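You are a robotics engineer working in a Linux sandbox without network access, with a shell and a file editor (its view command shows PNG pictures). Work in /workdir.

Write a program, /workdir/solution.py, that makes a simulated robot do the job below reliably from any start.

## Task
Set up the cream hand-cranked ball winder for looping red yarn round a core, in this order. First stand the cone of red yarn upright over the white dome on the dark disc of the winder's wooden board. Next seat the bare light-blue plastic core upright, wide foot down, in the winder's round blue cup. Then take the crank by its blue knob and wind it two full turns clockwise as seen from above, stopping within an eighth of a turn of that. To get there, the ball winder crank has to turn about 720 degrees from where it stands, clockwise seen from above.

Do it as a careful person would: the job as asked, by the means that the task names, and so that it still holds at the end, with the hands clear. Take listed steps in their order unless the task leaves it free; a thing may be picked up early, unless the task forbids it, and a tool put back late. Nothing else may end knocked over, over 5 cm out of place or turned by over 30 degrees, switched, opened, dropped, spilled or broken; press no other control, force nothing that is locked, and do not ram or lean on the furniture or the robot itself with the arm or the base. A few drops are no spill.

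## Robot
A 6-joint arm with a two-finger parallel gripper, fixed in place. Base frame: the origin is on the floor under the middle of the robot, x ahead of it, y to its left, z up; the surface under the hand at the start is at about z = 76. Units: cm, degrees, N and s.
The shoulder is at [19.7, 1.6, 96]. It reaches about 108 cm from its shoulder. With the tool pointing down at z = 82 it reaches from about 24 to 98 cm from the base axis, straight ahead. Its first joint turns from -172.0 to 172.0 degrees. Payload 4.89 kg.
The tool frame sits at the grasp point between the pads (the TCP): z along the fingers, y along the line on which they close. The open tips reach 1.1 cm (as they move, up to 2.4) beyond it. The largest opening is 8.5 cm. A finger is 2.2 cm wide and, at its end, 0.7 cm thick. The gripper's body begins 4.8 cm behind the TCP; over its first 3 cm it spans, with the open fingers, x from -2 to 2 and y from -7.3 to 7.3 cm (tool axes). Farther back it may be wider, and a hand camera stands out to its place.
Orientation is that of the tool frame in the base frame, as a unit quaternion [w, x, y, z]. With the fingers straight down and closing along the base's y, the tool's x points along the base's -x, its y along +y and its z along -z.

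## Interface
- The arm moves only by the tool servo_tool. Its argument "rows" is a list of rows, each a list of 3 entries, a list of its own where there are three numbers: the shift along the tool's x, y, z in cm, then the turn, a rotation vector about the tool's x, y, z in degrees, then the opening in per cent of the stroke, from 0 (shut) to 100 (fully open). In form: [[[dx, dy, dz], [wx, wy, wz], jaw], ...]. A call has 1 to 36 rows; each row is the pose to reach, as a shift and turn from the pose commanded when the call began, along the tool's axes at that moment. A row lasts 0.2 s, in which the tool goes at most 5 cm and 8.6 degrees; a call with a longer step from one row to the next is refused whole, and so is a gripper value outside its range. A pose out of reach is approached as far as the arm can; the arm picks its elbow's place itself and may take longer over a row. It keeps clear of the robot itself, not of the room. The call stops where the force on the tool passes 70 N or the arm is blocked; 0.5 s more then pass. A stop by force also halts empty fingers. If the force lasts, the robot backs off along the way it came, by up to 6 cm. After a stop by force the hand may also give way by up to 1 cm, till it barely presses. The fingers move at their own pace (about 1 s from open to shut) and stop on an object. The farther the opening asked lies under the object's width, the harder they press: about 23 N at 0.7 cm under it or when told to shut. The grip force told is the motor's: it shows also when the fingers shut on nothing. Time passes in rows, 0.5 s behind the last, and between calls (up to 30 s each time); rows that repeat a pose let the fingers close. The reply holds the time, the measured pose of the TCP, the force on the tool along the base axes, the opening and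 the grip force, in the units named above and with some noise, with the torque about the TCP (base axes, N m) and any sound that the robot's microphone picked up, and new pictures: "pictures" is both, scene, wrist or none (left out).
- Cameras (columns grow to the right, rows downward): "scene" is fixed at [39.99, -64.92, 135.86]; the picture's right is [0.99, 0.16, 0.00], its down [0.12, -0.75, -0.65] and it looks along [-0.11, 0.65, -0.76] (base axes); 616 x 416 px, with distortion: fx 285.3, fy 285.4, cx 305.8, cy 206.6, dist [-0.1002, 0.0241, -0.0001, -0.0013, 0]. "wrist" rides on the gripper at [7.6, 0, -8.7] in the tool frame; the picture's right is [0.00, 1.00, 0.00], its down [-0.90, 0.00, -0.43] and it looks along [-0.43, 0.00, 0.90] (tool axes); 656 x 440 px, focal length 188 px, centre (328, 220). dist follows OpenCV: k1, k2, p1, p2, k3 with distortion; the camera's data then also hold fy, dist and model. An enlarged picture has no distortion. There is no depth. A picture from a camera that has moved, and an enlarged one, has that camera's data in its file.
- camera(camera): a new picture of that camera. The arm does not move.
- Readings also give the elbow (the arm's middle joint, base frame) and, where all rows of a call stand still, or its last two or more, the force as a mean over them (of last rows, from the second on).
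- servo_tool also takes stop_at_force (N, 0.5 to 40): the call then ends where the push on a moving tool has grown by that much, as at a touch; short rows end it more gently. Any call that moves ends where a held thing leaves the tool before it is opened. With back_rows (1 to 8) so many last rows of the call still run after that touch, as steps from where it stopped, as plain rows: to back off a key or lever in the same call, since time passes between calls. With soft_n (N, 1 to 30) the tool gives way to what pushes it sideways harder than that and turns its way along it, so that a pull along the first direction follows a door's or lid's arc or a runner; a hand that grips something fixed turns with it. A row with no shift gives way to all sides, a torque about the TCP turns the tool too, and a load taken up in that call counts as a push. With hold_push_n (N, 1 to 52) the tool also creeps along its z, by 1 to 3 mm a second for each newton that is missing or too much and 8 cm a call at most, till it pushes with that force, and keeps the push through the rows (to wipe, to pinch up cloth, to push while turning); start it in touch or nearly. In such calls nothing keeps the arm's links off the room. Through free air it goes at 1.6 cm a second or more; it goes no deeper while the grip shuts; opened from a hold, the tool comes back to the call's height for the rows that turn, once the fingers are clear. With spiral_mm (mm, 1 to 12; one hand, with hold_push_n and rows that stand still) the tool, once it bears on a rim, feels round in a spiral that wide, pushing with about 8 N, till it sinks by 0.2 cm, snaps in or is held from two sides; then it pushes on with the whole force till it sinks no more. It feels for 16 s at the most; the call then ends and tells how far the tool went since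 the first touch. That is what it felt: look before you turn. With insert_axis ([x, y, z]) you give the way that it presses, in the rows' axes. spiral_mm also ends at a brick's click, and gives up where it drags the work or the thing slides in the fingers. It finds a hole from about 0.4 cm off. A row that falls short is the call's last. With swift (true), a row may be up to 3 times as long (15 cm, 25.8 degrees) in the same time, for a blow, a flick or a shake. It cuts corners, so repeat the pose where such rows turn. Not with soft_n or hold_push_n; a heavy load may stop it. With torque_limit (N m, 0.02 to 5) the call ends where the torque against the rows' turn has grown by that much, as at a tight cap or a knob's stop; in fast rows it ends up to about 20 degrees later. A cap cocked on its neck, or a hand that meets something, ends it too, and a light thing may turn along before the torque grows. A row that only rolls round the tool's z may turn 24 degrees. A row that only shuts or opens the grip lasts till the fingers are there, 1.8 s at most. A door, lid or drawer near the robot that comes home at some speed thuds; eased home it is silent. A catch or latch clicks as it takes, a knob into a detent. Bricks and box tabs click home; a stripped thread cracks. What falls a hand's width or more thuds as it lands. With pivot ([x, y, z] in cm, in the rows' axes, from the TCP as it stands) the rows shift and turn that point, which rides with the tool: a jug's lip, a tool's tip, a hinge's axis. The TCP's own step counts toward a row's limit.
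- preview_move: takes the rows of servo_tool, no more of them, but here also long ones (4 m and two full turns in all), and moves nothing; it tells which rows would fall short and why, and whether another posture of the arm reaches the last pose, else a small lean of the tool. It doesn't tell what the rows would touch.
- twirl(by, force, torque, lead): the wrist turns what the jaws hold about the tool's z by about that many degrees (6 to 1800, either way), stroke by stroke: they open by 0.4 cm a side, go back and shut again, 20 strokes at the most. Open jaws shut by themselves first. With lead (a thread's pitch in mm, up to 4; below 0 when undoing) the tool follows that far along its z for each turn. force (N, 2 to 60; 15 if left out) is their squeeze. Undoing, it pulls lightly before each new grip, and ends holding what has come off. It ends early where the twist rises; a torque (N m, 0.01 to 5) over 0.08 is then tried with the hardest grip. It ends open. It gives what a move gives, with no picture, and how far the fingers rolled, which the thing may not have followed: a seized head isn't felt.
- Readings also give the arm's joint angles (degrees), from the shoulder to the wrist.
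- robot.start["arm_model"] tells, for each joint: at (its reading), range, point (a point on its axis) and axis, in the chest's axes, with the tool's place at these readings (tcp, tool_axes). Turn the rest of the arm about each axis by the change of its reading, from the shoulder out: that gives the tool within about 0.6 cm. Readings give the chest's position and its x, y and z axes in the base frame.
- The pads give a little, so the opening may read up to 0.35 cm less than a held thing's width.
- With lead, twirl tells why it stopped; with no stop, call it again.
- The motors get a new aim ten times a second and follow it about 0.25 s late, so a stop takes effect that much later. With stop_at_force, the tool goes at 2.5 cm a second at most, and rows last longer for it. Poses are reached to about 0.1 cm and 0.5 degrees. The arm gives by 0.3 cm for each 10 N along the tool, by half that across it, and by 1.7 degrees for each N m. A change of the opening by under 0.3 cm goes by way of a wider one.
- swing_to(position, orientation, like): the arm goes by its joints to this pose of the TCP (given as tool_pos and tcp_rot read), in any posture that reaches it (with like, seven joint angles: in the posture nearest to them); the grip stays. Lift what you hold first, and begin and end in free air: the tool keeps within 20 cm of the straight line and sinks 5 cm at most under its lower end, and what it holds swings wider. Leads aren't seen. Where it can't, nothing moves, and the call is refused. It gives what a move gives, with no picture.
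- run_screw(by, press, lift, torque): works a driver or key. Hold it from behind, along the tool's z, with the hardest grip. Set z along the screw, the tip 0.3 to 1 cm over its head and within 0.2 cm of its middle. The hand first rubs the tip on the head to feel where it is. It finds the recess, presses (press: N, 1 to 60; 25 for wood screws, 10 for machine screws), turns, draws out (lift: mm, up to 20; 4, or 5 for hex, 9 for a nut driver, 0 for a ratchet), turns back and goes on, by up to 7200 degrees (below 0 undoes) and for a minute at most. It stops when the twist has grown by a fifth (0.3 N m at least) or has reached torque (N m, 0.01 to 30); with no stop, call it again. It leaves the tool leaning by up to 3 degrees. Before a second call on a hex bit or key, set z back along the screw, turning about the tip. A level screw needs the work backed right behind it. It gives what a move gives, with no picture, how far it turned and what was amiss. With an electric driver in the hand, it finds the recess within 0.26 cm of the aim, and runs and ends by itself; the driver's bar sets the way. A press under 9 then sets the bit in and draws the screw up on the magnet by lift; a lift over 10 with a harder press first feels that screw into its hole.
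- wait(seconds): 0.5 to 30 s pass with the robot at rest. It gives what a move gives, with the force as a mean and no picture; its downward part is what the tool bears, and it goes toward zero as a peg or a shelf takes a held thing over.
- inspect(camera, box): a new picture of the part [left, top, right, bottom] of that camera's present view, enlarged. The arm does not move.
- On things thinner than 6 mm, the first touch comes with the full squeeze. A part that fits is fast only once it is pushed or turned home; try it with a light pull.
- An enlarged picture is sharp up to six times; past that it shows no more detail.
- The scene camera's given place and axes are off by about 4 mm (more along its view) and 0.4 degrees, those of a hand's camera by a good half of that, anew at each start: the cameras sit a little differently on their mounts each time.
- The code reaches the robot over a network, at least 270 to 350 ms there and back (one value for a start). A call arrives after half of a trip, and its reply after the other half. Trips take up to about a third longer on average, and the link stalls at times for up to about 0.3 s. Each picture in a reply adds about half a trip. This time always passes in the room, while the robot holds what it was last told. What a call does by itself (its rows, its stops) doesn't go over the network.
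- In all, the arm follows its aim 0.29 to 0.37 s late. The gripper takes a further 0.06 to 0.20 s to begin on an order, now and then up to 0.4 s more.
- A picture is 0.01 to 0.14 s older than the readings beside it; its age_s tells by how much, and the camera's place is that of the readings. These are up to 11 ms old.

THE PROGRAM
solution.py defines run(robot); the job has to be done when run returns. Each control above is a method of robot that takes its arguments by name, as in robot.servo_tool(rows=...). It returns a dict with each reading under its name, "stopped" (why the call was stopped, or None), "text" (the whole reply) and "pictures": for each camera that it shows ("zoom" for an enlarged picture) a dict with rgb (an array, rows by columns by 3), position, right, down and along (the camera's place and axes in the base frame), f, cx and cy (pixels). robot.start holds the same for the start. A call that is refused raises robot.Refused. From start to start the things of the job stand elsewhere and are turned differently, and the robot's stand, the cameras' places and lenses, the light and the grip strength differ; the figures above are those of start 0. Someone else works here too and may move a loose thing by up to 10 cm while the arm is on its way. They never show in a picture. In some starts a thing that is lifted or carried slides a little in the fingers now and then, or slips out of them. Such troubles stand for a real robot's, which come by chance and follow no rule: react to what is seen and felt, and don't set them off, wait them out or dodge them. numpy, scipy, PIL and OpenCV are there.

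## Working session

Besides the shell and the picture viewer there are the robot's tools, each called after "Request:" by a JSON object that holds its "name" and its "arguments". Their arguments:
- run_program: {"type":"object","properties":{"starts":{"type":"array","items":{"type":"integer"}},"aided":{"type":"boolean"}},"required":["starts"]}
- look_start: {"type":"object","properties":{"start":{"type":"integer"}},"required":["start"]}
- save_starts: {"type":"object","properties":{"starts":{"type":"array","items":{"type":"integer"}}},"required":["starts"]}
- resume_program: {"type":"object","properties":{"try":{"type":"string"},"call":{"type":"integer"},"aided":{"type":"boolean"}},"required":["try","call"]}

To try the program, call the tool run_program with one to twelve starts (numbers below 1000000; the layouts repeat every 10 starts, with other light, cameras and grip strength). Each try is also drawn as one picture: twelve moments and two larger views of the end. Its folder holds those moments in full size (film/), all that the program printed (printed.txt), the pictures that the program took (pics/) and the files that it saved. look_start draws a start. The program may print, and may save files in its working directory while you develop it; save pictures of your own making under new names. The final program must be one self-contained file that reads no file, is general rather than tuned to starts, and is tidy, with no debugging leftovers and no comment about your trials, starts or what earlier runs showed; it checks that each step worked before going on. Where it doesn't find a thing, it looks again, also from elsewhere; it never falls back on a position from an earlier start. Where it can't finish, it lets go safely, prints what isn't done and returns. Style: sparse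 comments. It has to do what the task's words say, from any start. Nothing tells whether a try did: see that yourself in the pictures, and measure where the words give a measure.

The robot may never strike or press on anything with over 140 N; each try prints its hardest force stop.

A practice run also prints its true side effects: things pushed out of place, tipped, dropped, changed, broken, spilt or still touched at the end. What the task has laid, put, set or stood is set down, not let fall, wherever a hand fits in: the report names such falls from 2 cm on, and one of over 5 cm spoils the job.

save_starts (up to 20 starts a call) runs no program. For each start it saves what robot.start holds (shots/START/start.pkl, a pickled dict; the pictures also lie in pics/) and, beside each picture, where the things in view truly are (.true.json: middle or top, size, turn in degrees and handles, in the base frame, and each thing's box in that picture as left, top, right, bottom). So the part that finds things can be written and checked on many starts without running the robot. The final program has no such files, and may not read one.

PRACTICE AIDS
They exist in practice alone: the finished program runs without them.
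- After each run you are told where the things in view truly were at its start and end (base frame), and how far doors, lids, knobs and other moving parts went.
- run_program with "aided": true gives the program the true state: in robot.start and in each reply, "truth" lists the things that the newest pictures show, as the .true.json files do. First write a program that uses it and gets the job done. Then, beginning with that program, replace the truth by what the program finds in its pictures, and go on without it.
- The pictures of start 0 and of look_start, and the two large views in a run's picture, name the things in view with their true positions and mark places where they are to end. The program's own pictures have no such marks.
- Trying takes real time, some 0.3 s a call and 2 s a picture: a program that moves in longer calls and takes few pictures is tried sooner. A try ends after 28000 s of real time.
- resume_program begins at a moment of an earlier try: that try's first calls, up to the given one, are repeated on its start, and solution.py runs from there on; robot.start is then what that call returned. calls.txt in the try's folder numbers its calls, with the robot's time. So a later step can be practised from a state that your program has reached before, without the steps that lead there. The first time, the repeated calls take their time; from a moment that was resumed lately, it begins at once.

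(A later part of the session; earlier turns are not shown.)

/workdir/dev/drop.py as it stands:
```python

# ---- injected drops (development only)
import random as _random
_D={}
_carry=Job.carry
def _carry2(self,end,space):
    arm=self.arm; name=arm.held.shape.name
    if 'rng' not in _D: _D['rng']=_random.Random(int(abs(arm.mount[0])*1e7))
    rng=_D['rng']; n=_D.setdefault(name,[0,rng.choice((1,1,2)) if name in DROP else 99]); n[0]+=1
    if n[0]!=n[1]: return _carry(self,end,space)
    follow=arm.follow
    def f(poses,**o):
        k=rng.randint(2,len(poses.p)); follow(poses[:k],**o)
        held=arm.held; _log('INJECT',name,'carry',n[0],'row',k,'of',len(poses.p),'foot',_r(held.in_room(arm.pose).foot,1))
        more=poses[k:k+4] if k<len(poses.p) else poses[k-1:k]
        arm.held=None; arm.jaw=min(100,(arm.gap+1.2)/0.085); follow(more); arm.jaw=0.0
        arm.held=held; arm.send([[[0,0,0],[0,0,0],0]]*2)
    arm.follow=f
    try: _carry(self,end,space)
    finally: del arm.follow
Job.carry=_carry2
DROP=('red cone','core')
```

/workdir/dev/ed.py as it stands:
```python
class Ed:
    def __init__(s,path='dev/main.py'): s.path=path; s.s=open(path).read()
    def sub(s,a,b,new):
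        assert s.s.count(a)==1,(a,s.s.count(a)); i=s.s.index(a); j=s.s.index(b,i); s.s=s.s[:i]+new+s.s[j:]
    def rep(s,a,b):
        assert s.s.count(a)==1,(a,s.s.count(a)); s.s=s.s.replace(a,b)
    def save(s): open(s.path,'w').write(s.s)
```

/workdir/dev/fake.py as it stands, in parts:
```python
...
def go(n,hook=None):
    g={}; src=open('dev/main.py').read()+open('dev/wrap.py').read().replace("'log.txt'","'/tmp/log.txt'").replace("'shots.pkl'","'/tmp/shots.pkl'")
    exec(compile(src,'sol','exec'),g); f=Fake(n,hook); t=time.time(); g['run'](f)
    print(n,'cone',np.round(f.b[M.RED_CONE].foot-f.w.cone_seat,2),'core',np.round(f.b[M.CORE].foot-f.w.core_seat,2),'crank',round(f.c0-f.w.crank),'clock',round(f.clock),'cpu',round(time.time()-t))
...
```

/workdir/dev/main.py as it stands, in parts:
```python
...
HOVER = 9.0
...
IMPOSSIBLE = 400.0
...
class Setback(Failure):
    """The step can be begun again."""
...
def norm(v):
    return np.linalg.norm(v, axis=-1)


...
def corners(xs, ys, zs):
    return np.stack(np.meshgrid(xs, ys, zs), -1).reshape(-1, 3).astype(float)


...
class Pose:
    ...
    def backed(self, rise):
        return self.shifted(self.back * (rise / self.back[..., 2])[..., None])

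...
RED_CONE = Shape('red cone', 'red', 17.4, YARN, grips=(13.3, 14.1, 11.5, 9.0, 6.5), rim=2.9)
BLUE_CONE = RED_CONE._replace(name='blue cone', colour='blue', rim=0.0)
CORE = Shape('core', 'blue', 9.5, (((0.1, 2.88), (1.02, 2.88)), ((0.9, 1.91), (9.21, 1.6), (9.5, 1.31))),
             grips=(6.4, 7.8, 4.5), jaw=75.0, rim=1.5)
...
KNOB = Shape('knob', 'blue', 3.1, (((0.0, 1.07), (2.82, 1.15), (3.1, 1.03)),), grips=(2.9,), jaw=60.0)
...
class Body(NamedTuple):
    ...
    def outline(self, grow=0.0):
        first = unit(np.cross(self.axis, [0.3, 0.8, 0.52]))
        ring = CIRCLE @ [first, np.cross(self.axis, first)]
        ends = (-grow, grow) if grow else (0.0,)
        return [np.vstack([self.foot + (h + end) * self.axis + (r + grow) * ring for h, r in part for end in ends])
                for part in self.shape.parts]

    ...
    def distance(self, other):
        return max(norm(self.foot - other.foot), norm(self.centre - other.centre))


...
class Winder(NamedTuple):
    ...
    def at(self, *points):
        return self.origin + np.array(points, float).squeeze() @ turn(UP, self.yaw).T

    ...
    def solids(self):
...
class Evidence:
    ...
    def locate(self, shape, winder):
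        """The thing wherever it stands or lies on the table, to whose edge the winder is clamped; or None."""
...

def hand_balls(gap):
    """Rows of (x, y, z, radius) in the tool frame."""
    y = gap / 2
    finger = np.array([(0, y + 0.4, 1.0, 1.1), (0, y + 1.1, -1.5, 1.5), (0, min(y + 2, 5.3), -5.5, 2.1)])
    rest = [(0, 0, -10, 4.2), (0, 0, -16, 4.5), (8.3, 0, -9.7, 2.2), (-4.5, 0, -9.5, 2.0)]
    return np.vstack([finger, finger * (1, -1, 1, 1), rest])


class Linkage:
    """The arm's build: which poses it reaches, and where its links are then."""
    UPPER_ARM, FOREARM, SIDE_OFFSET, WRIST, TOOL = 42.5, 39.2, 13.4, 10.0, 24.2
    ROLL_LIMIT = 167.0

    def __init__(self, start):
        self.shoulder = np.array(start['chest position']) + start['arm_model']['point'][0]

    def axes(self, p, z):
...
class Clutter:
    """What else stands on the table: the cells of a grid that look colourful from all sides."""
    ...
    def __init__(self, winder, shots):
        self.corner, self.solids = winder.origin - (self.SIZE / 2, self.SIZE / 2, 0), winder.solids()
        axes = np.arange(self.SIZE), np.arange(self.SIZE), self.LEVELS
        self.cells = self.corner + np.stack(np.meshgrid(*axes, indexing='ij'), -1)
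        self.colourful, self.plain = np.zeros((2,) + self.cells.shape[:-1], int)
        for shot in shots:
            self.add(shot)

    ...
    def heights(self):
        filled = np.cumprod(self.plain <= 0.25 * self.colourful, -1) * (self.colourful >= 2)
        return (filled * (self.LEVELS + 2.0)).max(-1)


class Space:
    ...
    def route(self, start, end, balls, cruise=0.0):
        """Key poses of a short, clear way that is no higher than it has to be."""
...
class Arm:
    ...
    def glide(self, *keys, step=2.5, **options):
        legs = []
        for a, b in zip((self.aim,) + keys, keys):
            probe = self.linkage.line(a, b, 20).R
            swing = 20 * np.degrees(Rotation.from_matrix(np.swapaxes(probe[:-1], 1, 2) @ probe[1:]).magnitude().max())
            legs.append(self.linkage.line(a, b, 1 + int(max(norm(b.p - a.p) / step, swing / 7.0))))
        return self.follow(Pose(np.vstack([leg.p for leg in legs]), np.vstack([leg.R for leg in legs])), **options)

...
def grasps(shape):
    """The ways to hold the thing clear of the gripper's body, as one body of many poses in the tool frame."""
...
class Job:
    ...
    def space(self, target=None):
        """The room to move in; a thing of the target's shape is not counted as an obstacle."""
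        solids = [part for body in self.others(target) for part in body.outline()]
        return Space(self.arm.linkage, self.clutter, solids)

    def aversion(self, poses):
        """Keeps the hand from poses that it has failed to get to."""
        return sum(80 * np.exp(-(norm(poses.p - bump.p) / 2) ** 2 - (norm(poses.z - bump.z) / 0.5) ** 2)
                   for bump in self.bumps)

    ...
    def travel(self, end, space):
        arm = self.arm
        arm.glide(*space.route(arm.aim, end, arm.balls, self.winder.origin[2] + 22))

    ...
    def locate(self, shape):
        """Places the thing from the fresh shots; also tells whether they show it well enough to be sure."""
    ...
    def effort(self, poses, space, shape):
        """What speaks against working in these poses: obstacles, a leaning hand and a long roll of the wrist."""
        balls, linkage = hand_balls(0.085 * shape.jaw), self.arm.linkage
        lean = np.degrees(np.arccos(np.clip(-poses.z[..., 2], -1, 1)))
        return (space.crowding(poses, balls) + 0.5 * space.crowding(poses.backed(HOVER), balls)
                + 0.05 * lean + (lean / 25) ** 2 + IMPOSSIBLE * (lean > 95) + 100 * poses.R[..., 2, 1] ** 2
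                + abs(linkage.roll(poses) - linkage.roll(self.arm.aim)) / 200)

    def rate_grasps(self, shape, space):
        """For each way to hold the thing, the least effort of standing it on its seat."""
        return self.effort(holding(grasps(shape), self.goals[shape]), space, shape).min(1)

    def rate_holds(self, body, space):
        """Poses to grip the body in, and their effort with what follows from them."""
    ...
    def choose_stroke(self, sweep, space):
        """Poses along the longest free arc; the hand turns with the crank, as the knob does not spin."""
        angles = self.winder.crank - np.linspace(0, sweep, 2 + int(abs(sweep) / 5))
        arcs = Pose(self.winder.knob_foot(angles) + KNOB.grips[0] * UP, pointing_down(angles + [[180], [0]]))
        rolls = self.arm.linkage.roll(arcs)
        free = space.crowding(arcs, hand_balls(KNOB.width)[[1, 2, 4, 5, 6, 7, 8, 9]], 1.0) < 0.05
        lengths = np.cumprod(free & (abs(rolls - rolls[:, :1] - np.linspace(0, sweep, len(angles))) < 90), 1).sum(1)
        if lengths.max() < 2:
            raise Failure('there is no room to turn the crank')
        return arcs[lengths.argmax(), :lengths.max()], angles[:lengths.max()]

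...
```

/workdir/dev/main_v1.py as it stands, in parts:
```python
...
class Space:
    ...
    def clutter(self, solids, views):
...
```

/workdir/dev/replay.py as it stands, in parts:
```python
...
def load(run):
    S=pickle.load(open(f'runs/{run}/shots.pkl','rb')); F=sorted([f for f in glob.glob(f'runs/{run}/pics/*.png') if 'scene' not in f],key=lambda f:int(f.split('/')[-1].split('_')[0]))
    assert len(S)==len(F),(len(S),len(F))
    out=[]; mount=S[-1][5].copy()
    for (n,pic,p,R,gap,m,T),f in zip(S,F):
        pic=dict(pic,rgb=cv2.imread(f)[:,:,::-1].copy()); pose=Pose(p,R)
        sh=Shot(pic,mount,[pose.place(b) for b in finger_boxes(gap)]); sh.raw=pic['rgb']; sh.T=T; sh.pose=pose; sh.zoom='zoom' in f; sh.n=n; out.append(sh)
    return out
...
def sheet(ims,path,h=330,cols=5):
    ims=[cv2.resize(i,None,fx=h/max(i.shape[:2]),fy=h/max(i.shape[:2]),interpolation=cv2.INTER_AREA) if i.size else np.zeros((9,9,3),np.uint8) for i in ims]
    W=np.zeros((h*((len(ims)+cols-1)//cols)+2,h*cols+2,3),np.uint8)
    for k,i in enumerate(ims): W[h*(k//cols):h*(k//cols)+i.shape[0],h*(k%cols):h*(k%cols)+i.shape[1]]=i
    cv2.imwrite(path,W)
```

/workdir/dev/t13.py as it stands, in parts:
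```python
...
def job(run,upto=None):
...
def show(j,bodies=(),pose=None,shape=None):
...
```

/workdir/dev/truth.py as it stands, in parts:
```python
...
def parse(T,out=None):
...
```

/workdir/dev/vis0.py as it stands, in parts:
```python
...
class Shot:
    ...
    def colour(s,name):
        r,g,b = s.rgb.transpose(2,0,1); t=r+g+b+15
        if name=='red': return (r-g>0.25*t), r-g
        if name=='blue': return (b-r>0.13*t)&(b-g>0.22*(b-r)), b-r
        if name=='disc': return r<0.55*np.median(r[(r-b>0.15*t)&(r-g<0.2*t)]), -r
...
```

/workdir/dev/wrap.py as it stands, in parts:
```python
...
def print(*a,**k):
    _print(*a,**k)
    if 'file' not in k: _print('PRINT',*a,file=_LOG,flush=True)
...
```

```bash
cd /workdir; cat > dev/t15.py <<'E'
import sys; sys.path.insert(0,'dev')
from t13 import *
def disc(r): return norm(np.stack(np.mgrid[-r:r+1,-r:r+1],-1))<=r+.3
ims=[]
for run,upto in (('015_start17',15),('015_start17',45),('015_start2',15),('015_start31',None),('015_start38',15),('015_start6',15),('012_start33',15),('012_start34',None)):
    j=job(run,upto); W=j.winder
    seen=j.clutter.heights
    bulky=ndimage.binary_closing(ndimage.binary_opening(seen>0,disc(2)),disc(6))
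    h=np.maximum(seen,0)
    im=cv2.applyColorMap(np.clip(h*14,0,255).astype(np.uint8),cv2.COLORMAP_JET); im=cv2.resize(im,None,fx=6,fy=6,interpolation=0)
    cs=cv2.findContours(cv2.resize(bulky.astype(np.uint8),None,fx=6,fy=6,interpolation=0),cv2.RETR_LIST,cv2.CHAIN_APPROX_NONE)[0]; cv2.drawContours(im,cs,-1,(255,0,255),2)
    P=lambda q:np.rint(((q-j.clutter.corner)[...,1::-1]+.5)*6).astype(np.int32)
    for b in j.bodies.values():
        for part in b.outline(): cv2.polylines(im,[cv2.convexHull(P(part))],True,(255,255,255))
    cv2.polylines(im,[cv2.convexHull(P(W.solids()[0]))],True,(255,255,255))
    cv2.polylines(im,[cv2.convexHull(P(W.at(*corners((23.5,53.5),(-37.5,-15.5),(0,)))))],True,(0,255,0))
    ims.append(im[150:840,0:690])
sheet(ims,'/tmp/a.png',h=460,cols=4)
E
python dev/t15.py; python - <<'E'
import json,glob,numpy as np
for n in range(40):
    D={}
    for f in glob.glob(f'/workdir/shots/{n}/pics/*.true.json'):
        T=json.load(open(f)); T=T if isinstance(T,list) else T['things']
        for t in T: D.setdefault(t['name'],[]).append(t)
    if 'spool winder' not in D or 'ball winder chuck' not in D: continue
    c=D['ball winder chuck'][0]; a=np.radians(c['yaw']-180); R=np.array([[np.cos(a),-np.sin(a)],[np.sin(a),np.cos(a)]])
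    loc=lambda p:((np.array(p[:2])-c['top'][:2])@R).round(1)
    s=D['spool winder'][0]; print(n,loc(s['centre']),s['yaw']-c['yaw'],[loc(t['centre']) for t in D.get('small yarn cone',[])][:2],loc(D['ball winder core'][0]['centre']) if 'ball winder core' in D else None)
E
```

```text
12 [ 38.8 -26. ] 0.0 [array([ -5.9, -20.5]), array([  6.5, -16. ])] [26.4 13.6]
```

View /tmp/a.png

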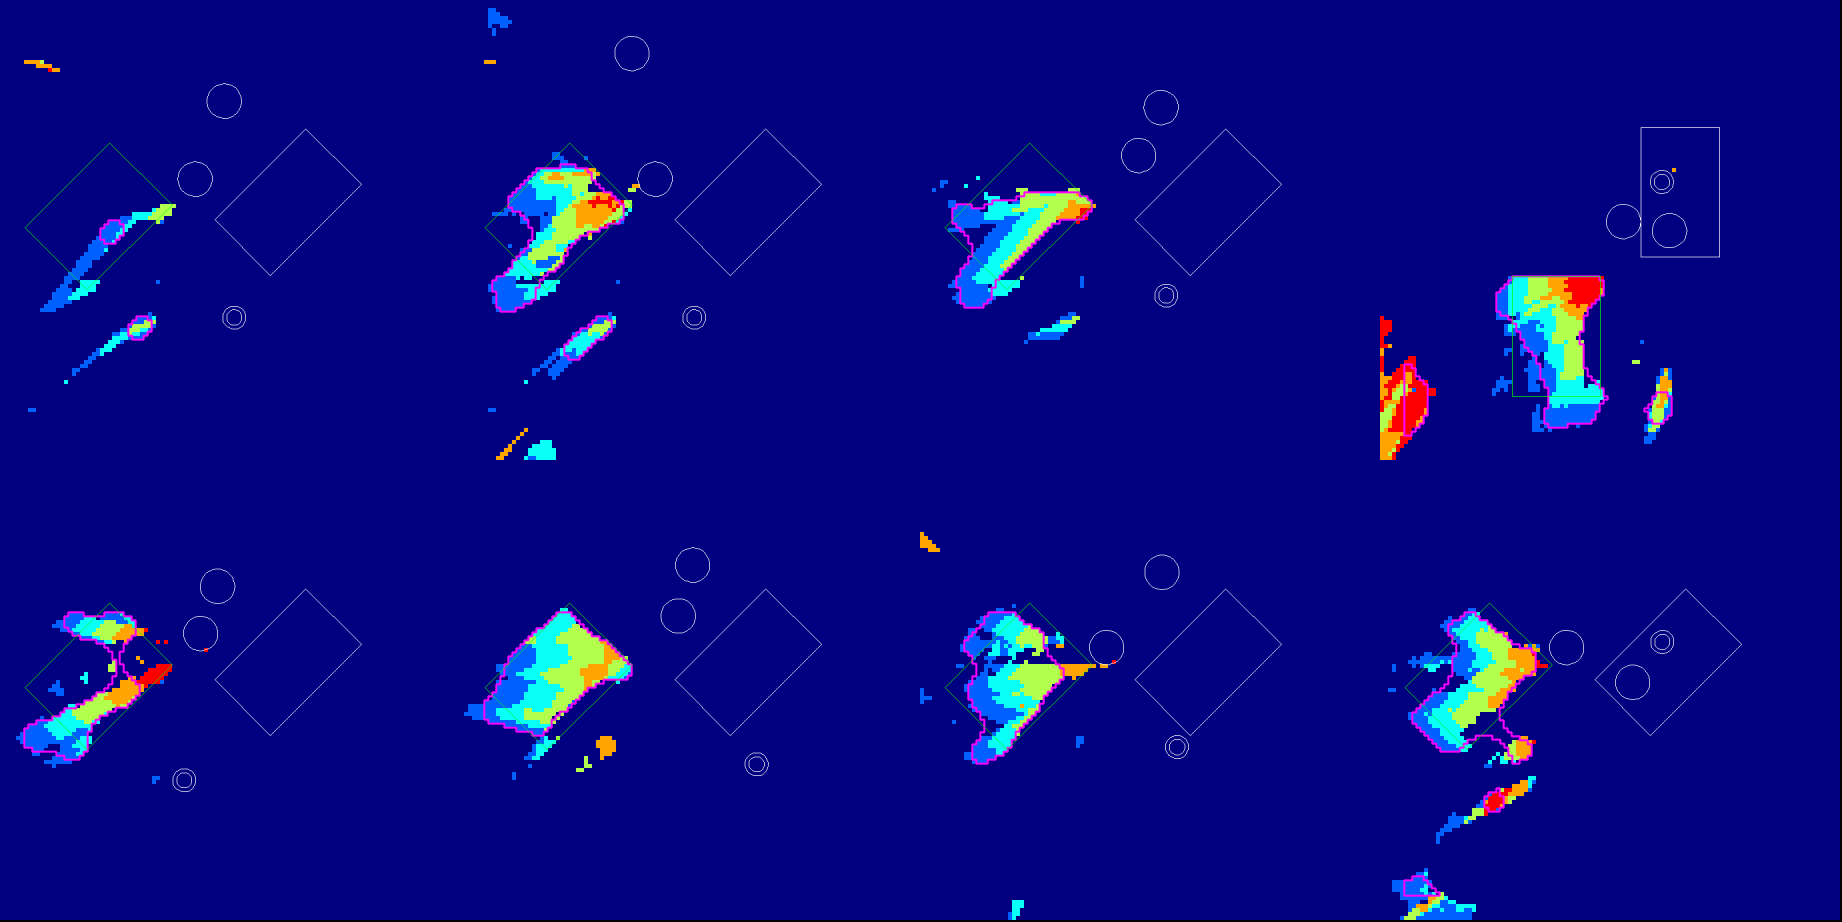

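```bash
cd /workdir; tail -n +150 runs/015_start17/log.txt | grep -v "route\|look_at" | cut -c1-200 | head -50
```

```text
setting [57.5, -39.1, 90.7] az=135 lean=40
load call 192 [7.45, -0.0, 12.5] [-0.665, 0.0, -0.747] blue cone c=[50.7, -44.1, 86.7] tilt=1.7 ERR=[-7.95, -3.8, 2.03] truetilt=0 [0.97, 0.97, 0.97, 0.97] gap 6.06
setting [56.4, -39.1, 90.3] az=150 lean=42
   call 197 t 498.8 stopped in row 3: the force on the tool changed by as much as was asked; the commanded pose now lies on the row's line, as far along as the tool got [] [56.44, -39.2, 90.98] [0.6, 
release call 197 foot [58.9, -40.55, 76.7] F [0.6, 0.7, 0.9] t 498.8
is_seated False [0.94] blue cone c=[57.1, -40.0, 84.8] tilt=0.9 ERR=[-1.59, 0.29, 0.12] truetilt=0
PRINT Trying again: the blue cone is not standing in its seat.
is_seated False [0.94] blue cone c=[57.1, -40.0, 84.7] tilt=0.1 ERR=[-1.58, 0.31, 0.05] truetilt=0
locate blue cone [65, 66, 67, 68, 69] blue cone c=[57.1, -40.0, 84.7] tilt=0.0 ERR=[-1.56, 0.31, 0.03] truetilt=0 True [0.94] [0.94, 0.85, 0.58, 0.54] cpu 0.9
hold [57.1, -40.0, 89.3] az=-30 lean=0 cpu 0.1
recheck call 217 blue cone c=[57.0, -39.9, 84.7] tilt=0.0 ERR=[-1.69, 0.35, 0.03] truetilt=0 [0.97, 0.97, 0.97] cpu 0.2
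recheck call 221 blue cone c=[57.0, -40.0, 84.7] tilt=0.0 ERR=[-1.66, 0.32, 0.03] truetilt=0 [0.88, 0.88, 0.69, 0.65] cpu 0.2
picked call 222 gap 6.84 31.4 held [0.22, -0.0, 13.48] [-0.003, 0.0, -1.0]
load call 225 [0.16, 0.0, 13.52] [0.015, 0.0, -1.0] blue cone c=[57.1, -40.0, 87.1] tilt=1.2 ERR=[-1.59, 0.28, 2.36] truetilt=0 [0.88, 0.88, 0.69, 0.65] gap 6.82
setting [58.5, -40.3, 89.5] az=-30 lean=1
load call 228 [0.09, 0.0, 13.56] [0.021, 0.0, -1.0] blue cone c=[50.1, -37.3, 86.7] tilt=0.9 ERR=[-8.6, 2.98, 1.99] truetilt=0 [0.88, 0.88, 0.69, 0.65] gap 6.82
setting [58.5, -40.3, 89.6] az=-30 lean=1
   call 230 t 581.0 stopped in row 3: the force on the tool changed by as much as was asked; the commanded pose now lies on the row's line, as far along as the tool got [] [58.28, -40.05, 91.33] [-0.8
setting [58.5, -40.3, 89.6] az=-30 lean=1
load call 234 [-0.15, -0.0, 13.73] [0.041, 0.0, -0.999] blue cone c=[54.3, -32.9, 86.2] tilt=1.4 ERR=[-4.39, 7.35, 1.54] truetilt=0 [0.88, 0.88, 0.69, 0.65] gap 6.7
setting [58.4, -40.3, 89.8] az=-30 lean=2
   call 236 t 592.3 stopped in row 3: the force on the tool changed by as much as was asked; the commanded pose now lies on the row's line, as far along as the tool got [] [58.69, -40.08, 91.05] [-0.1
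   call 237 t 593.8 stopped in row 2: the force on the tool changed by as much as was asked; the commanded pose now lies on the row's line, as far along as the tool got [] [58.69, -40.09, 90.81] [-0.1
   call 238 t 595.2 stopped in row 1: the force on the tool changed by as much as was asked; the commanded pose now lies on the row's line, as far along as the tool got [] [58.69, -40.03, 90.74] [0.0,
   call 243 t 602.1 stopped in row 5: the force on the tool changed by as much as was asked; the commanded pose now lies on the row's line, as far along as the tool got [] [58.38, -39.76, 89.81] [0.7,
release call 243 foot [58.75, -40.02, 76.09] F [0.7, 0.5, -1.3] t 602.1
is_seated False [0.95] blue cone c=[58.0, -39.6, 85.0] tilt=0.4 ERR=[-0.69, 0.73, 0.26] truetilt=0
PRINT Trying again: the blue cone is not standing in its seat.
is_seated False [0.94] blue cone c=[58.1, -39.5, 84.4] tilt=0.5 ERR=[-0.63, 0.79, -0.33] truetilt=0
locate blue cone [81, 82, 83, 84, 85] blue cone c=[58.0, -39.6, 84.7] tilt=0.0 ERR=[-0.66, 0.73, 0.03] truetilt=0 True [0.95] [0.94, 0.58, 0.52, 0.51] cpu 0.9
hold [58.0, -39.6, 89.3] az=150 lean=0 cpu 0.1
recheck call 263 blue cone c=[58.1, -39.6, 84.7] tilt=0.0 ERR=[-0.63, 0.72, 0.03] truetilt=0 [0.96, 0.96, 0.96] cpu 0.3
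recheck call 268 blue cone c=[58.1, -39.6, 84.7] tilt=0.0 ERR=[-0.63, 0.75, 0.03] truetilt=0 [0.9, 0.9, 0.73, 0.71] cpu 0.3
picked call 269 gap 6.99 29.0 held [0.14, 0.0, 13.37] [-0.004, 0.0, -1.0]
load call 272 [0.06, -0.0, 13.75] [0.028, -0.0, -1.0] blue cone c=[57.8, -39.5, 86.6] tilt=1.8 ERR=[-0.86, 0.83, 1.89] truetilt=0 [0.9, 0.9, 0.73, 0.71] gap 6.99
setting [59.1, -40.8, 89.8] az=135 lean=2
load call 275 [-0.01, -0.0, 13.96] [0.027, -0.0, -1.0] blue cone c=[51.9, -34.8, 86.2] tilt=0.4 ERR=[-6.75, 5.51, 1.52] truetilt=0 [0.9, 0.9, 0.73, 0.71] gap 6.99
setting [59.0, -40.7, 90.0] az=135 lean=2
   call 277 t 693.3 stopped in row 3: the force on the tool changed by as much as was asked; the commanded pose now lies on the row's line, as far along as the tool got [] [59.2, -40.62, 91.21] [0.0, 
setting [59.0, -40.7, 90.0] az=135 lean=2
load call 281 [0.64, 0.0, 13.71] [-0.062, -0.0, -0.998] blue cone c=[67.8, -40.7, 86.8] tilt=4.7 ERR=[9.05, -0.44, 2.08] truetilt=0 [0.9, 0.9, 0.73, 0.71] gap 6.8
setting [58.6, -40.3, 89.8] az=135 lean=4
   call 283 t 705.6 stopped in row 3: the force on the tool changed by as much as was asked; the commanded pose now lies on the row's line, as far along as the tool got [] [58.5, -40.16, 91.33] [-0.6,
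   call 284 t 707.3 stopped in row 3: the force on the tool changed by as much as was asked; the commanded pose now lies on the row's line, as far along as the tool got [] [58.78, -40.12, 90.7] [1.2, 
   call 285 t 708.6 stopped in row 1: the force on the tool changed by as much as was asked; the commanded pose now lies on the row's line, as far along as the tool got [] [58.92, -40.01, 90.65] [0.0,
   call 286 t 710.2 stopped in row 1: the force on the tool changed by as much as was asked; the commanded pose now lies on the row's line, as far along as the tool got [] [58.7, -39.96, 90.42] [0.2, 
   call 287 t 711.6 stopped in row 1: the force on the tool changed by as much as was asked; the commanded pose now lies on the row's line, as far along as the tool got [] [58.51, -39.96, 90.41] [0.9,
   call 288 t 713.0 stopped in row 1: the force on the tool changed by as much as was asked; the commanded pose now lies on the row's line, as far along as the tool got [] [58.55, -39.95, 90.4] [-0.9,
   call 289 t 714.4 stopped in row 2: the force on the tool changed by as much as was asked; the commanded pose now lies on the row's line, as far along as the tool got [] [58.58, -39.98, 90.42] [-0.5
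   call 290 t 715.8 stopped in row 2: the force on the tool changed by as much as was asked; the commanded pose now lies on the row's line, as far along as the tool got [] [58.65, -39.97, 90.5] [0.2, 
```

```bash
cd /workdir; cp dev/main.py dev/main_v2.py; cat > /tmp/e.py <<'E'
import sys; sys.path.insert(0,'dev')
from ed import Ed
e=Ed()
e.rep("""        return (filled * (self.LEVELS + 2.0)).max(-1)
""","""        heights = (filled * (self.LEVELS + 2.0)).max(-1)
        # A bulky thing may carry posts and wires that have no colour.
        patches = ndimage.binary_opening(heights > 0, iterations=2).astype(np.uint8)
        for contour in cv2.findContours(patches, cv2.RETR_EXTERNAL, cv2.CHAIN_APPROX_SIMPLE)[0]:
            if cv2.contourArea(contour) > 100:
                cv2.fillConvexPoly(heights, cv2.convexHull(contour), self.TALL)
        return heights
""")
e.rep("SIZE, LEVELS = 140, np.arange(2, 15, 3)","SIZE, LEVELS, TALL = 140, np.arange(2, 15, 3), 18")
e.rep("""        arm = self.arm
        arm.glide(*space.route(arm.aim, end, arm.balls, self.winder.origin[2] + 22))
""","""        \"\"\"Moves the empty hand; low over the table it stops at a touch.\"\"\"
        arm, cruise = self.arm, self.winder.origin[2] + 22
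        keys = space.route(arm.aim, end, arm.balls, cruise)
        high = np.cumprod([key.p[2] > cruise - 2 for key in keys]).sum()
        if keys[:high]:
            arm.glide(*keys[:high])
        if keys[high:] and not arm.glide(*keys[high:], stop_at_force=6):
            self.bumps.append(end)
            arm.glide(arm.aim.backed(HOVER), step=1)
            raise Setback('the hand met something')
""")
e.rep("""        try:
            if cost.min() < IMPOSSIBLE:
                self.travel(poses[cost.argmin()], space)
        except Setback:
            self.bumps.append(poses[cost.argmin()])
""","""        try:
            if cost.min() < IMPOSSIBLE:
                self.travel(poses[cost.argmin()], space)
        except Setback:
            self.bumps.append(poses[cost.argmin()])
""")
e.rep("cost = self.effort(poses, space, shape) + self.aversion(poses) + IMPOSSIBLE * (poses.z[..., 2] > -0.5)",
      "cost = self.effort(poses, space, shape) + IMPOSSIBLE * (poses.z[..., 2] > -0.5)")
e.rep("return poses, cost + onward[:, None]","return poses, cost + self.aversion(poses.backed(HOVER)) + onward[:, None]")
e.rep("self.bumps.append(hold)","self.bumps.append(hold.backed(HOVER))")
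e.rep("    rim: float = 0.0\n","    rim: float = 0.0\n    slack: float = 1.1\n")
e.rep("""    grips are heights to take it at, the best first; rim is how high its seat's edge or peg stands over the seat.
""","""    grips are heights to take it at, the best first; rim is how high its seat's edge or peg stands over the seat;
    slack is how far from its place it may be seen and still count as standing there.
""")
e.rep("colour='blue', rim=0.0)","colour='blue', rim=0.0, slack=3.0)")
e.rep("body.distance(ideal) < 1.1:","body.distance(ideal) < shape.slack:")
e.save()
E
python /tmp/e.py; python - <<'E'
import sys; sys.path.insert(0,'dev')
from t13 import *
ims=[]
for run,upto,sh in (('015_start17',42,RED_CONE),('015_start17',75,RED_CONE),('012_start30',40,RED_CONE),('012_start31',None,RED_CONE),('012_start35',None,RED_CONE),('012_start33',89,CORE)):
    t=time.time(); j=job(run,upto); j.fresh=j.views[-3:] if '17' in run else j.views[-2:]
    if '17' in run: j.bodies.pop(BLUE_CONE)
    b=j.locate(sh)[0]
    poses,cost=j.rate_holds(b,j.space(sh)); i=np.unravel_index(cost.argmin(),cost.shape); w=grasps(sh)
    print(run,len(j.views),'cost',cost.min().round(1),'h',norm(w.foot[i[0]]).round(1),'pitch',np.degrees(np.arctan2(w.axis[i[0],0],-w.axis[i[0],2])).round(),'lean',np.degrees(np.arccos(-poses[i].z[2])).round(),'seat',j.rate_grasps(sh,j.space(sh))[i[0]].round(1),j.rate_grasps(sh,j.space(sh)).min().round(1),round(time.time()-t,1))
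    ims.append(show(j,[b],poses[i],sh))
sheet(ims,'/tmp/a.png',h=480,cols=3)
E
```

```text
015_start17 13 cost 54.9 h 6.5 pitch -92.0 lean 1.0 seat 3432.2 0.0 14.8
015_start17 20 cost 14.9 h 14.1 pitch -34.0 lean 60.0 seat 3.6 0.0 11.4
012_start30 12 cost 51.9 h 11.5 pitch -92.0 lean 1.0 seat 1589.1 0.0 2.4
012_start31 13 cost 65.0 h 6.5 pitch -92.0 lean 15.0 seat 2870.7 0.0 2.2
012_start35 19 cost 51.2 h 9.0 pitch -92.0 lean 2.0 seat 3060.4 0.0 3.0
012_start33 25 cost 157.3 h 4.5 pitch 92.0 lean 50.0 seat 21.2 0.0 5.0
```

View /tmp/a.png

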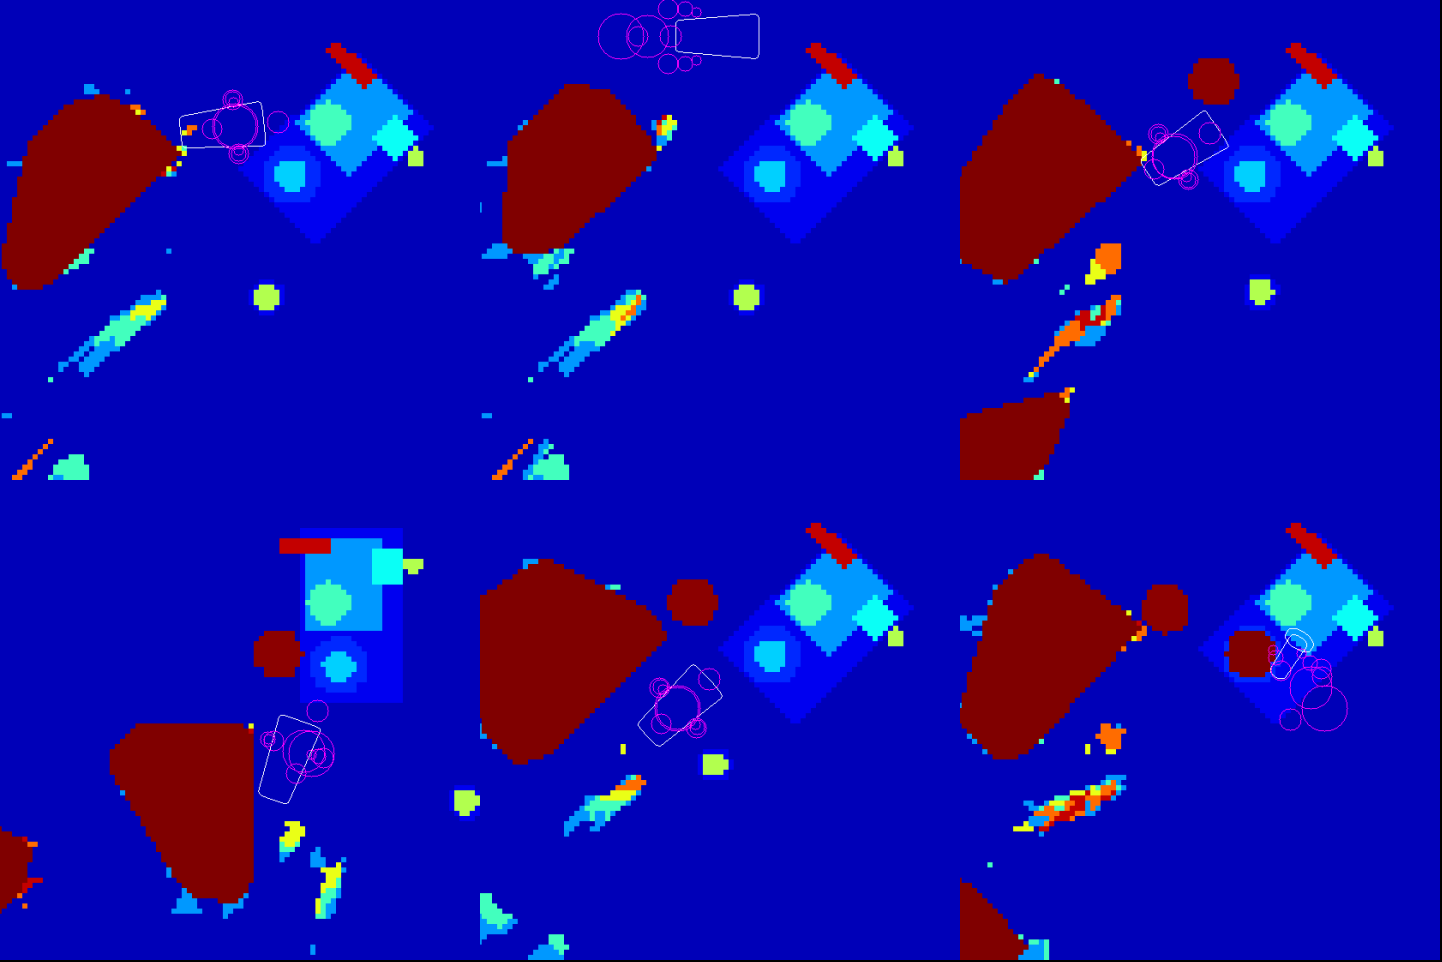

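```bash
cd /workdir; cat > dev/t16.py <<'E'
import sys,glob,os; sys.path.insert(0,'dev')
from t13 import *
ims=[]
runs=[r[5:] for r in sorted(glob.glob('runs/01[1245]_*')) if os.path.exists(r+'/shots.pkl')]
for run in runs:
    try: j=job(run)
    except Exception as e: print(run,repr(e)); continue
    W=j.winder; out=[]
    for views in (j.views[1:4],j.views[1:6],j.views):
        h=Clutter(W,views).heights
        u,v=np.meshgrid(np.arange(-40,60,.5),np.arange(-50,50,.5),indexing='ij')
        P=W.at(*np.c_[u.ravel(),v.ravel(),0*u.ravel()])-j.clutter.corner
        g=ndimage.map_coordinates(h,P.T[:2],order=0).reshape(u.shape)
        out.append((int((g[u<-14]>0).sum()/4),int((g[(u>-14)&(u<21)&(v>-38)]>=18).sum()/4),int((g[(u>=21)&(u<45)&(v>-5)]>=18).sum()/4)))
    print(run,out)
    im=cv2.applyColorMap(np.clip(g*14,0,255).astype(np.uint8),cv2.COLORMAP_JET); cv2.rectangle(im,(89,53),(129,117),(255,255,255)); ims.append(im)
sheet(ims,'/tmp/a.png',h=200,cols=8)
E
python dev/t16.py
```

```text
011_start20 [(0, 0, 0), (0, 0, 0), (0, 0, 0)]
011_start21 [(3, 0, 0), (3, 0, 0), (0, 0, 0)]
011_start22 [(0, 0, 0), (0, 0, 0), (0, 0, 0)]
011_start23 [(0, 0, 0), (0, 0, 0), (0, 0, 0)]
011_start24 [(0, 0, 0), (0, 0, 0), (0, 0, 0)]
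011_start25 [(0, 0, 0), (0, 0, 0), (0, 0, 0)]
011_start26 [(0, 19, 0), (0, 19, 0), (0, 0, 0)]
011_start27 [(0, 0, 0), (0, 0, 0), (0, 0, 0)]
011_start28 [(0, 0, 0), (0, 0, 0), (0, 0, 0)]
011_start29 [(0, 0, 0), (0, 0, 0), (0, 0, 0)]
012_start30 [(0, 0, 0), (0, 0, 0), (0, 0, 0)]
012_start31 [(0, 0, 0), (0, 0, 0), (0, 0, 0)]
012_start32 [(0, 0, 0), (0, 0, 0), (0, 0, 0)]
012_start33 [(0, 0, 0), (0, 0, 0), (0, 0, 0)]
012_start34 [(0, 0, 0), (0, 0, 0), (0, 0, 0)]
012_start35 [(0, 0, 0), (0, 0, 0), (0, 0, 0)]
012_start36 [(0, 14, 0), (0, 14, 0), (0, 0, 0)]
012_start37 [(0, 0, 0), (0, 0, 0), (0, 0, 0)]
014_start30 [(0, 0, 0), (0, 0, 0), (0, 0, 0)]
014_start31 [(0, 0, 0), (0, 0, 0), (0, 0, 0)]
014_start33 [(0, 0, 0), (0, 0, 0), (0, 0, 0)]
014_start35 [(0, 0, 0), (0, 0, 0), (0, 0, 0)]
014_start38 [(0, 0, 0), (0, 0, 0), (0, 0, 0)]
014_start39 [(0, 0, 0), (0, 0, 0), (0, 0, 0)]
015_start17 [(0, 0, 0), (0, 0, 0), (0, 33, 0)]
015_start2 [(0, 0, 0), (0, 0, 0), (0, 0, 0)]
015_start31 [(0, 0, 0), (0, 0, 0), (0, 0, 0)]
015_start38 [(0, 0, 0), (0, 0, 0), (0, 0, 0)]
015_start39 [(0, 0, 0), (0, 0, 0), (0, 0, 0)]
015_start6 [(0, 0, 0), (0, 0, 0), (0, 0, 0)]
```

View /tmp/a.png

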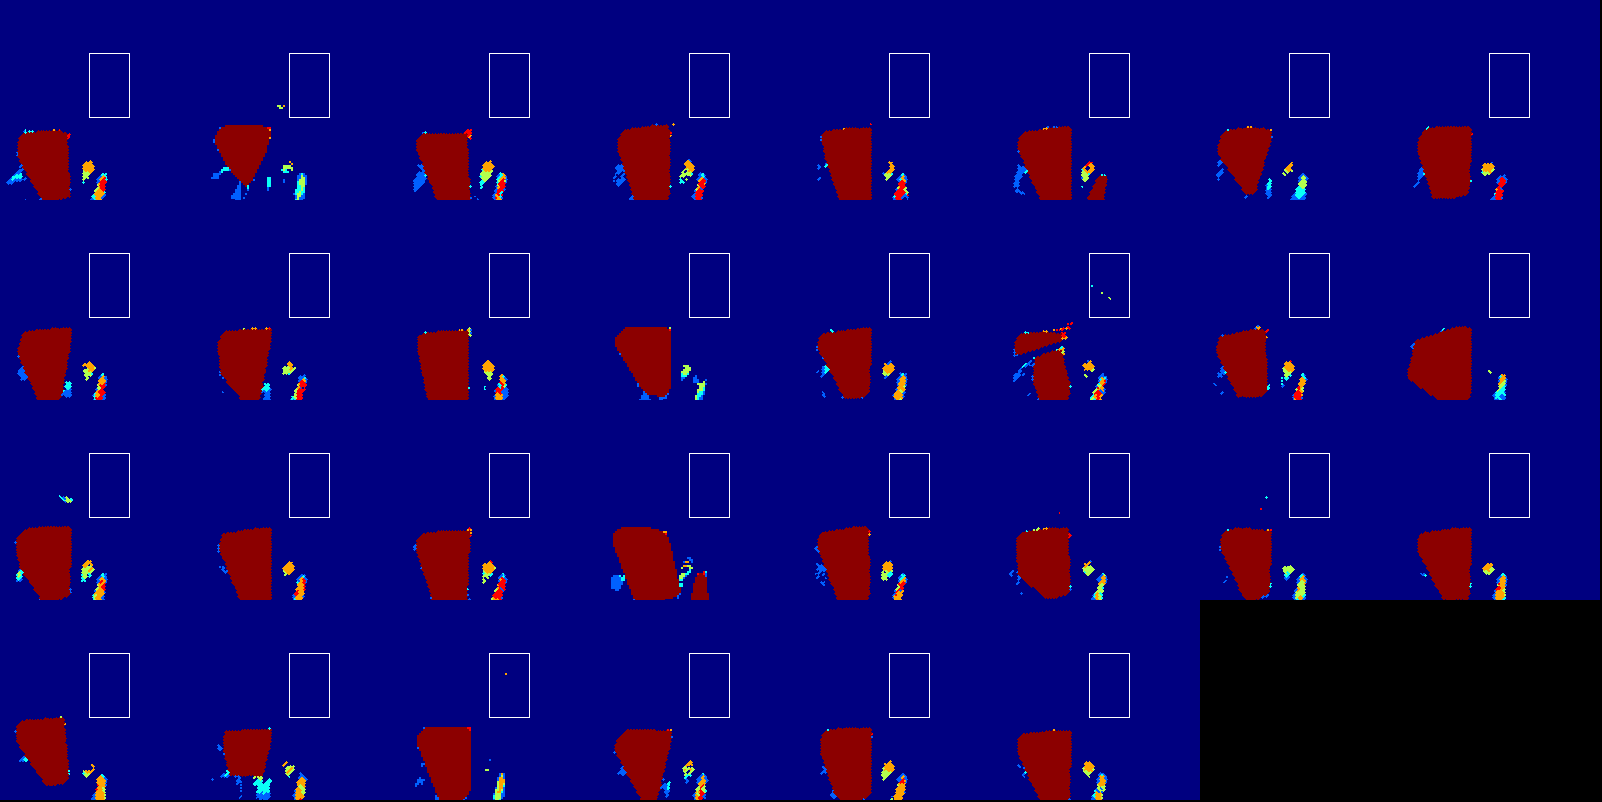

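```bash
cd /workdir; cat > /tmp/e.py <<'E'
import sys; sys.path.insert(0,'dev')
from ed import Ed
e=Ed()
e.rep("""        self.colourful, self.plain = np.zeros((2,) + self.cells.shape[:-1], int)
""","""        self.colourful, self.plain = np.zeros((2,) + self.cells.shape[:-1], int)
        self.off_winder = norm((self.cells - winder.at((0, 6, 0)))[..., :2]) > 22
""")
e.rep("""        filled = np.cumprod(self.plain <= 0.25 * self.colourful, -1) * (self.colourful >= 2)
        heights = (filled * (self.LEVELS + 2.0)).max(-1)
""","""        filled = np.cumprod(self.plain <= 0.25 * self.colourful, -1) * (self.colourful >= 2) * self.off_winder
        heights = ndimage.grey_opening((filled * (self.LEVELS + 2.0)).max(-1), 2)
""")
# hand model without magic indices
e.sub("def hand_balls(gap):","class Linkage:",'''def hand_balls(gap, tips=True):
    """Rows of (x, y, z, radius) in the tool frame."""
    y = gap / 2
    finger = np.array([(0, y + 0.4, 1.0, 1.1), (0, y + 1.1, -1.5, 1.5), (0, min(y + 2, 5.3), -5.5, 2.1)])
    finger = finger if tips else finger[1:]
    rest = [(0, 0, -10, 4.2), (0, 0, -16, 4.5), (8.3, 0, -9.7, 2.2), (-4.5, 0, -9.5, 2.0)]
    return np.vstack([finger, finger * (1, -1, 1, 1), rest])


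''')
e.rep("hand_balls(KNOB.width)[[1, 2, 4, 5, 6, 7, 8, 9]]","hand_balls(KNOB.width, tips=False)")
e.save()
E
python /tmp/e.py; awk 'length>120{print FILENAME": "FNR": "length}' dev/main.py; python - <<'E'
import ast,re
s=open('/workdir/dev/main.py').read(); t=ast.parse(s)
names=[n.name for n in ast.walk(t) if isinstance(n,(ast.FunctionDef,ast.ClassDef))]+[x.id for n in t.body if isinstance(n,ast.Assign) for x in n.targets if isinstance(x,ast.Name)]
print([n for n in names if len(re.findall(r'\b'+n+r'\b',s))<2])
attrs=set(re.findall(r'self\.(\w+)',s)); print([a for a in attrs if len(re.findall(r'\b'+a+r'\b',s))<2])
E
cat dev/fake.py | head -70; time python dev/fake.py 3 2>&1 | tail -5
```

```text
['run', '__getitem__']
[]
"""Kinematic stand-in robot with a flat-colour renderer, to shake out code paths offline."""
import sys,pickle,time,os; sys.path.insert(0,'dev')
import numpy as np, cv2
from scipy.spatial.transform import Rotation
import main as M, truth
class Refused(Exception): pass
class Fake:
    Refused=Refused
    def __init__(s,n,hook=None):
        st=pickle.load(open(f'shots/{n}/start.pkl','rb')); t={}
        for k in range(n%10,40,10): truth.parse(truth.things(k),t)
        s.t=t; s.w=M.Winder(np.append(t['cup'][:2],76),t['yaw']-180,t['yaw']-90); s.c0=s.w.crank
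        s.b={sh:M.Body(sh,np.append(t[k][:2],76)) for sh,k in ((M.RED_CONE,'red'),(M.BLUE_CONE,'blue'),(M.CORE,'core'))}
        s.pose=M.Pose(np.array(st['tool_pos']),Rotation.from_quat(np.roll(st['tcp_rot'],-1)).as_matrix()); s.gap=8.5; s.held=None; s.knob=False; s.clock=0; s.hook=hook
        s.L=M.Linkage(st); s.start=dict(st); s.start['pictures']=dict(st['pictures'],wrist=s.pic()); s.start['truth']=s.truth()
    def truth(s):
        T=[dict(name='ball winder chuck',top=s.w.core_seat,yaw=s.t['yaw']),dict(name='ball winder cone seat',top=s.w.cone_seat),dict(name='ball winder crank',handles=[s.w.knob.centre],now=s.c0-s.w.crank)]
        for sh,b in s.b.items(): T.append(dict(name='ball winder core' if sh==M.CORE else 'small yarn cone',centre=b.centre,tilt=round(b.tilt),yaw=s.t['yaw']+(20 if sh==M.RED_CONE else 0)))
        return T
    def pic(s,box=None):
        R=s.pose.R; al=R@M.unit(np.array([-.43,0,.9])); p=dict(position=s.pose.p+R@[7.6,0,-8.7],right=R[:,1],down=np.cross(al,R[:,1]),along=al,f=188.,cx=328.,cy=220.)
        W,H=656,440
        if box:
            k=min(656/(box[2]-box[0]),440/(box[3]-box[1])); p.update(f=188*k,cx=(328-box[0])*k,cy=(220-box[1])*k); W,H=int((box[2]-box[0])*k),int((box[3]-box[1])*k)
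        im=np.full((H,W,3),100,np.uint8); p['rgb']=im; sh=M.Shot(p); so=s.w.solids()
        blue=(85,115,160)
        items=[([so[0]],(215,185,125)),([so[5]],(90,90,90)),([so[6]],(235,232,225)),([so[1]],(235,232,225)),([so[2]],(235,232,225)),([so[4]],blue)]
        bs=sorted([s.w.knob,*s.b.values()],key=lambda b:-M.norm(b.centre-p['position']))
        items+=[(b.outline(),(200,70,40) if b.shape==M.RED_CONE else blue) for b in bs]
        for parts,col in items:
            for h in sh.hulls(parts): cv2.fillConvexPoly(im,h,col,cv2.LINE_8,3)
        im[sh.cover([s.pose.place(b) for b in M.finger_boxes(s.gap+.6)])]=25
        return p
    def reply(s,stopped=None,pictures=None):
        r=dict(stopped=stopped,text='',clock=round(s.clock,1),tool_pos=s.pose.p.tolist(),tcp_rot=np.roll(Rotation.from_matrix(s.pose.R).as_quat(),1).tolist(),finger_gap=s.gap,grasp_force=0,wrist_force=[0,0,0],truth=s.truth())
        if pictures: r['pictures']={'wrist':s.pic()}
        return r
    def floor(s,b):
        for seat in (s.w.cone_seat,s.w.core_seat):
            if M.norm((b.foot-seat)[:2])<.5: return seat[2]
        return 76
    def servo_tool(s,rows,pictures=None,stop_at_force=None):
        assert 0<len(rows)<=36
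        p0=s.pose
        for d,w,j in rows:
            n=M.Pose(p0.p+p0.R@d,p0.R@Rotation.from_rotvec(w,degrees=True).as_matrix()); s.clock+=.2
            assert M.norm(n.p-s.pose.p)<=5 and np.degrees(Rotation.from_matrix(n.R.T@s.pose.R).magnitude())<=8.6
            assert abs(s.L.roll(n)-s.L.roll(s.pose))<30
            s.pose=n
            if j>0: s.gap=.085*j; s.held=None; s.knob=False
            elif not s.held and not s.knob:
                s.gap=0
                for sh,b in s.b.items():
                    h=(n.p-b.foot)@b.axis
                    if M.norm(b.foot+b.axis*h-n.p)<2 and 0<h<sh.length: s.held=b.in_tool(n); s.gap=sh.girth(h)-.1
                if M.norm(s.w.knob.centre-n.p)<2: s.knob=True; s.gap=2.3
            if s.knob:
                a=n.p-s.w.at((-7.2,11.5,0)); s.w=s.w._replace(crank=s.w.crank+M.wrap(np.degrees(np.arctan2(a[1],a[0]))-s.w.crank))
            if s.held:
                b=s.b[s.held.shape]=s.held.in_room(n)
                if stop_at_force and (b.foot[2]<s.floor(b) if b.tilt<20 else b.bottom<75.9): return s.reply('the force on the tool changed by as much as was asked')
            if s.hook and s.hook(s): s.held=None; s.gap=0; return s.reply('the held thing left the tool')
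        return s.reply(None,pictures)
    def inspect(s,camera,box): return dict(s.reply(),pictures={'zoom':s.pic(box)})
    def wait(s,seconds): return s.reply()
def lying(shape,xy,az):
    r0,r1=(4.29,3.1) if shape.length>12 else (2.88,1.6)
    ax=M.unit(M.heading(az)-M.UP*(r0-r1)/(15 if shape.length>12 else 8.2)); b=M.Body(shape,np.append(xy,0)-ax*shape.length/2,ax)
    return b.moved(M.UP*(76-np.vstack(b.outline())[:,2].min()))
def go(n,hook=None):
Done: the crank has turned 720 degrees.
3 cone [ 0.05 -0.02 -0.09] core [-0.05 -0.   -0.02] crank 720 clock 172 cpu 34
real	0m34.253s
user	0m31.756s
sys	0m2.692s
```

```bash
cd /workdir; cat dev/main.py dev/wrap.py dev/drop.py > solution.py; python -c "import ast;ast.parse(open('solution.py').read())"; cat dev/sum.py
```

```text
import sys,re,glob
for d in sys.argv[1:]:
    print('==',d)
    for l in open(d+'/log.txt'):
        if re.match(r'INJECT|parked|PRINT|Traceback|\w+Error|hold|is_seated False|winder False',l) or l.startswith('   call') and 'as was asked' not in l or l.startswith('locate') and ' True ' in l and 'tilt=0.0 ' not in l:
            l=re.sub(r'stopped in row \d+: |; the commanded[^[]*| cpu [\d.]+','',l.strip())
            print('  ',l[:150])
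```

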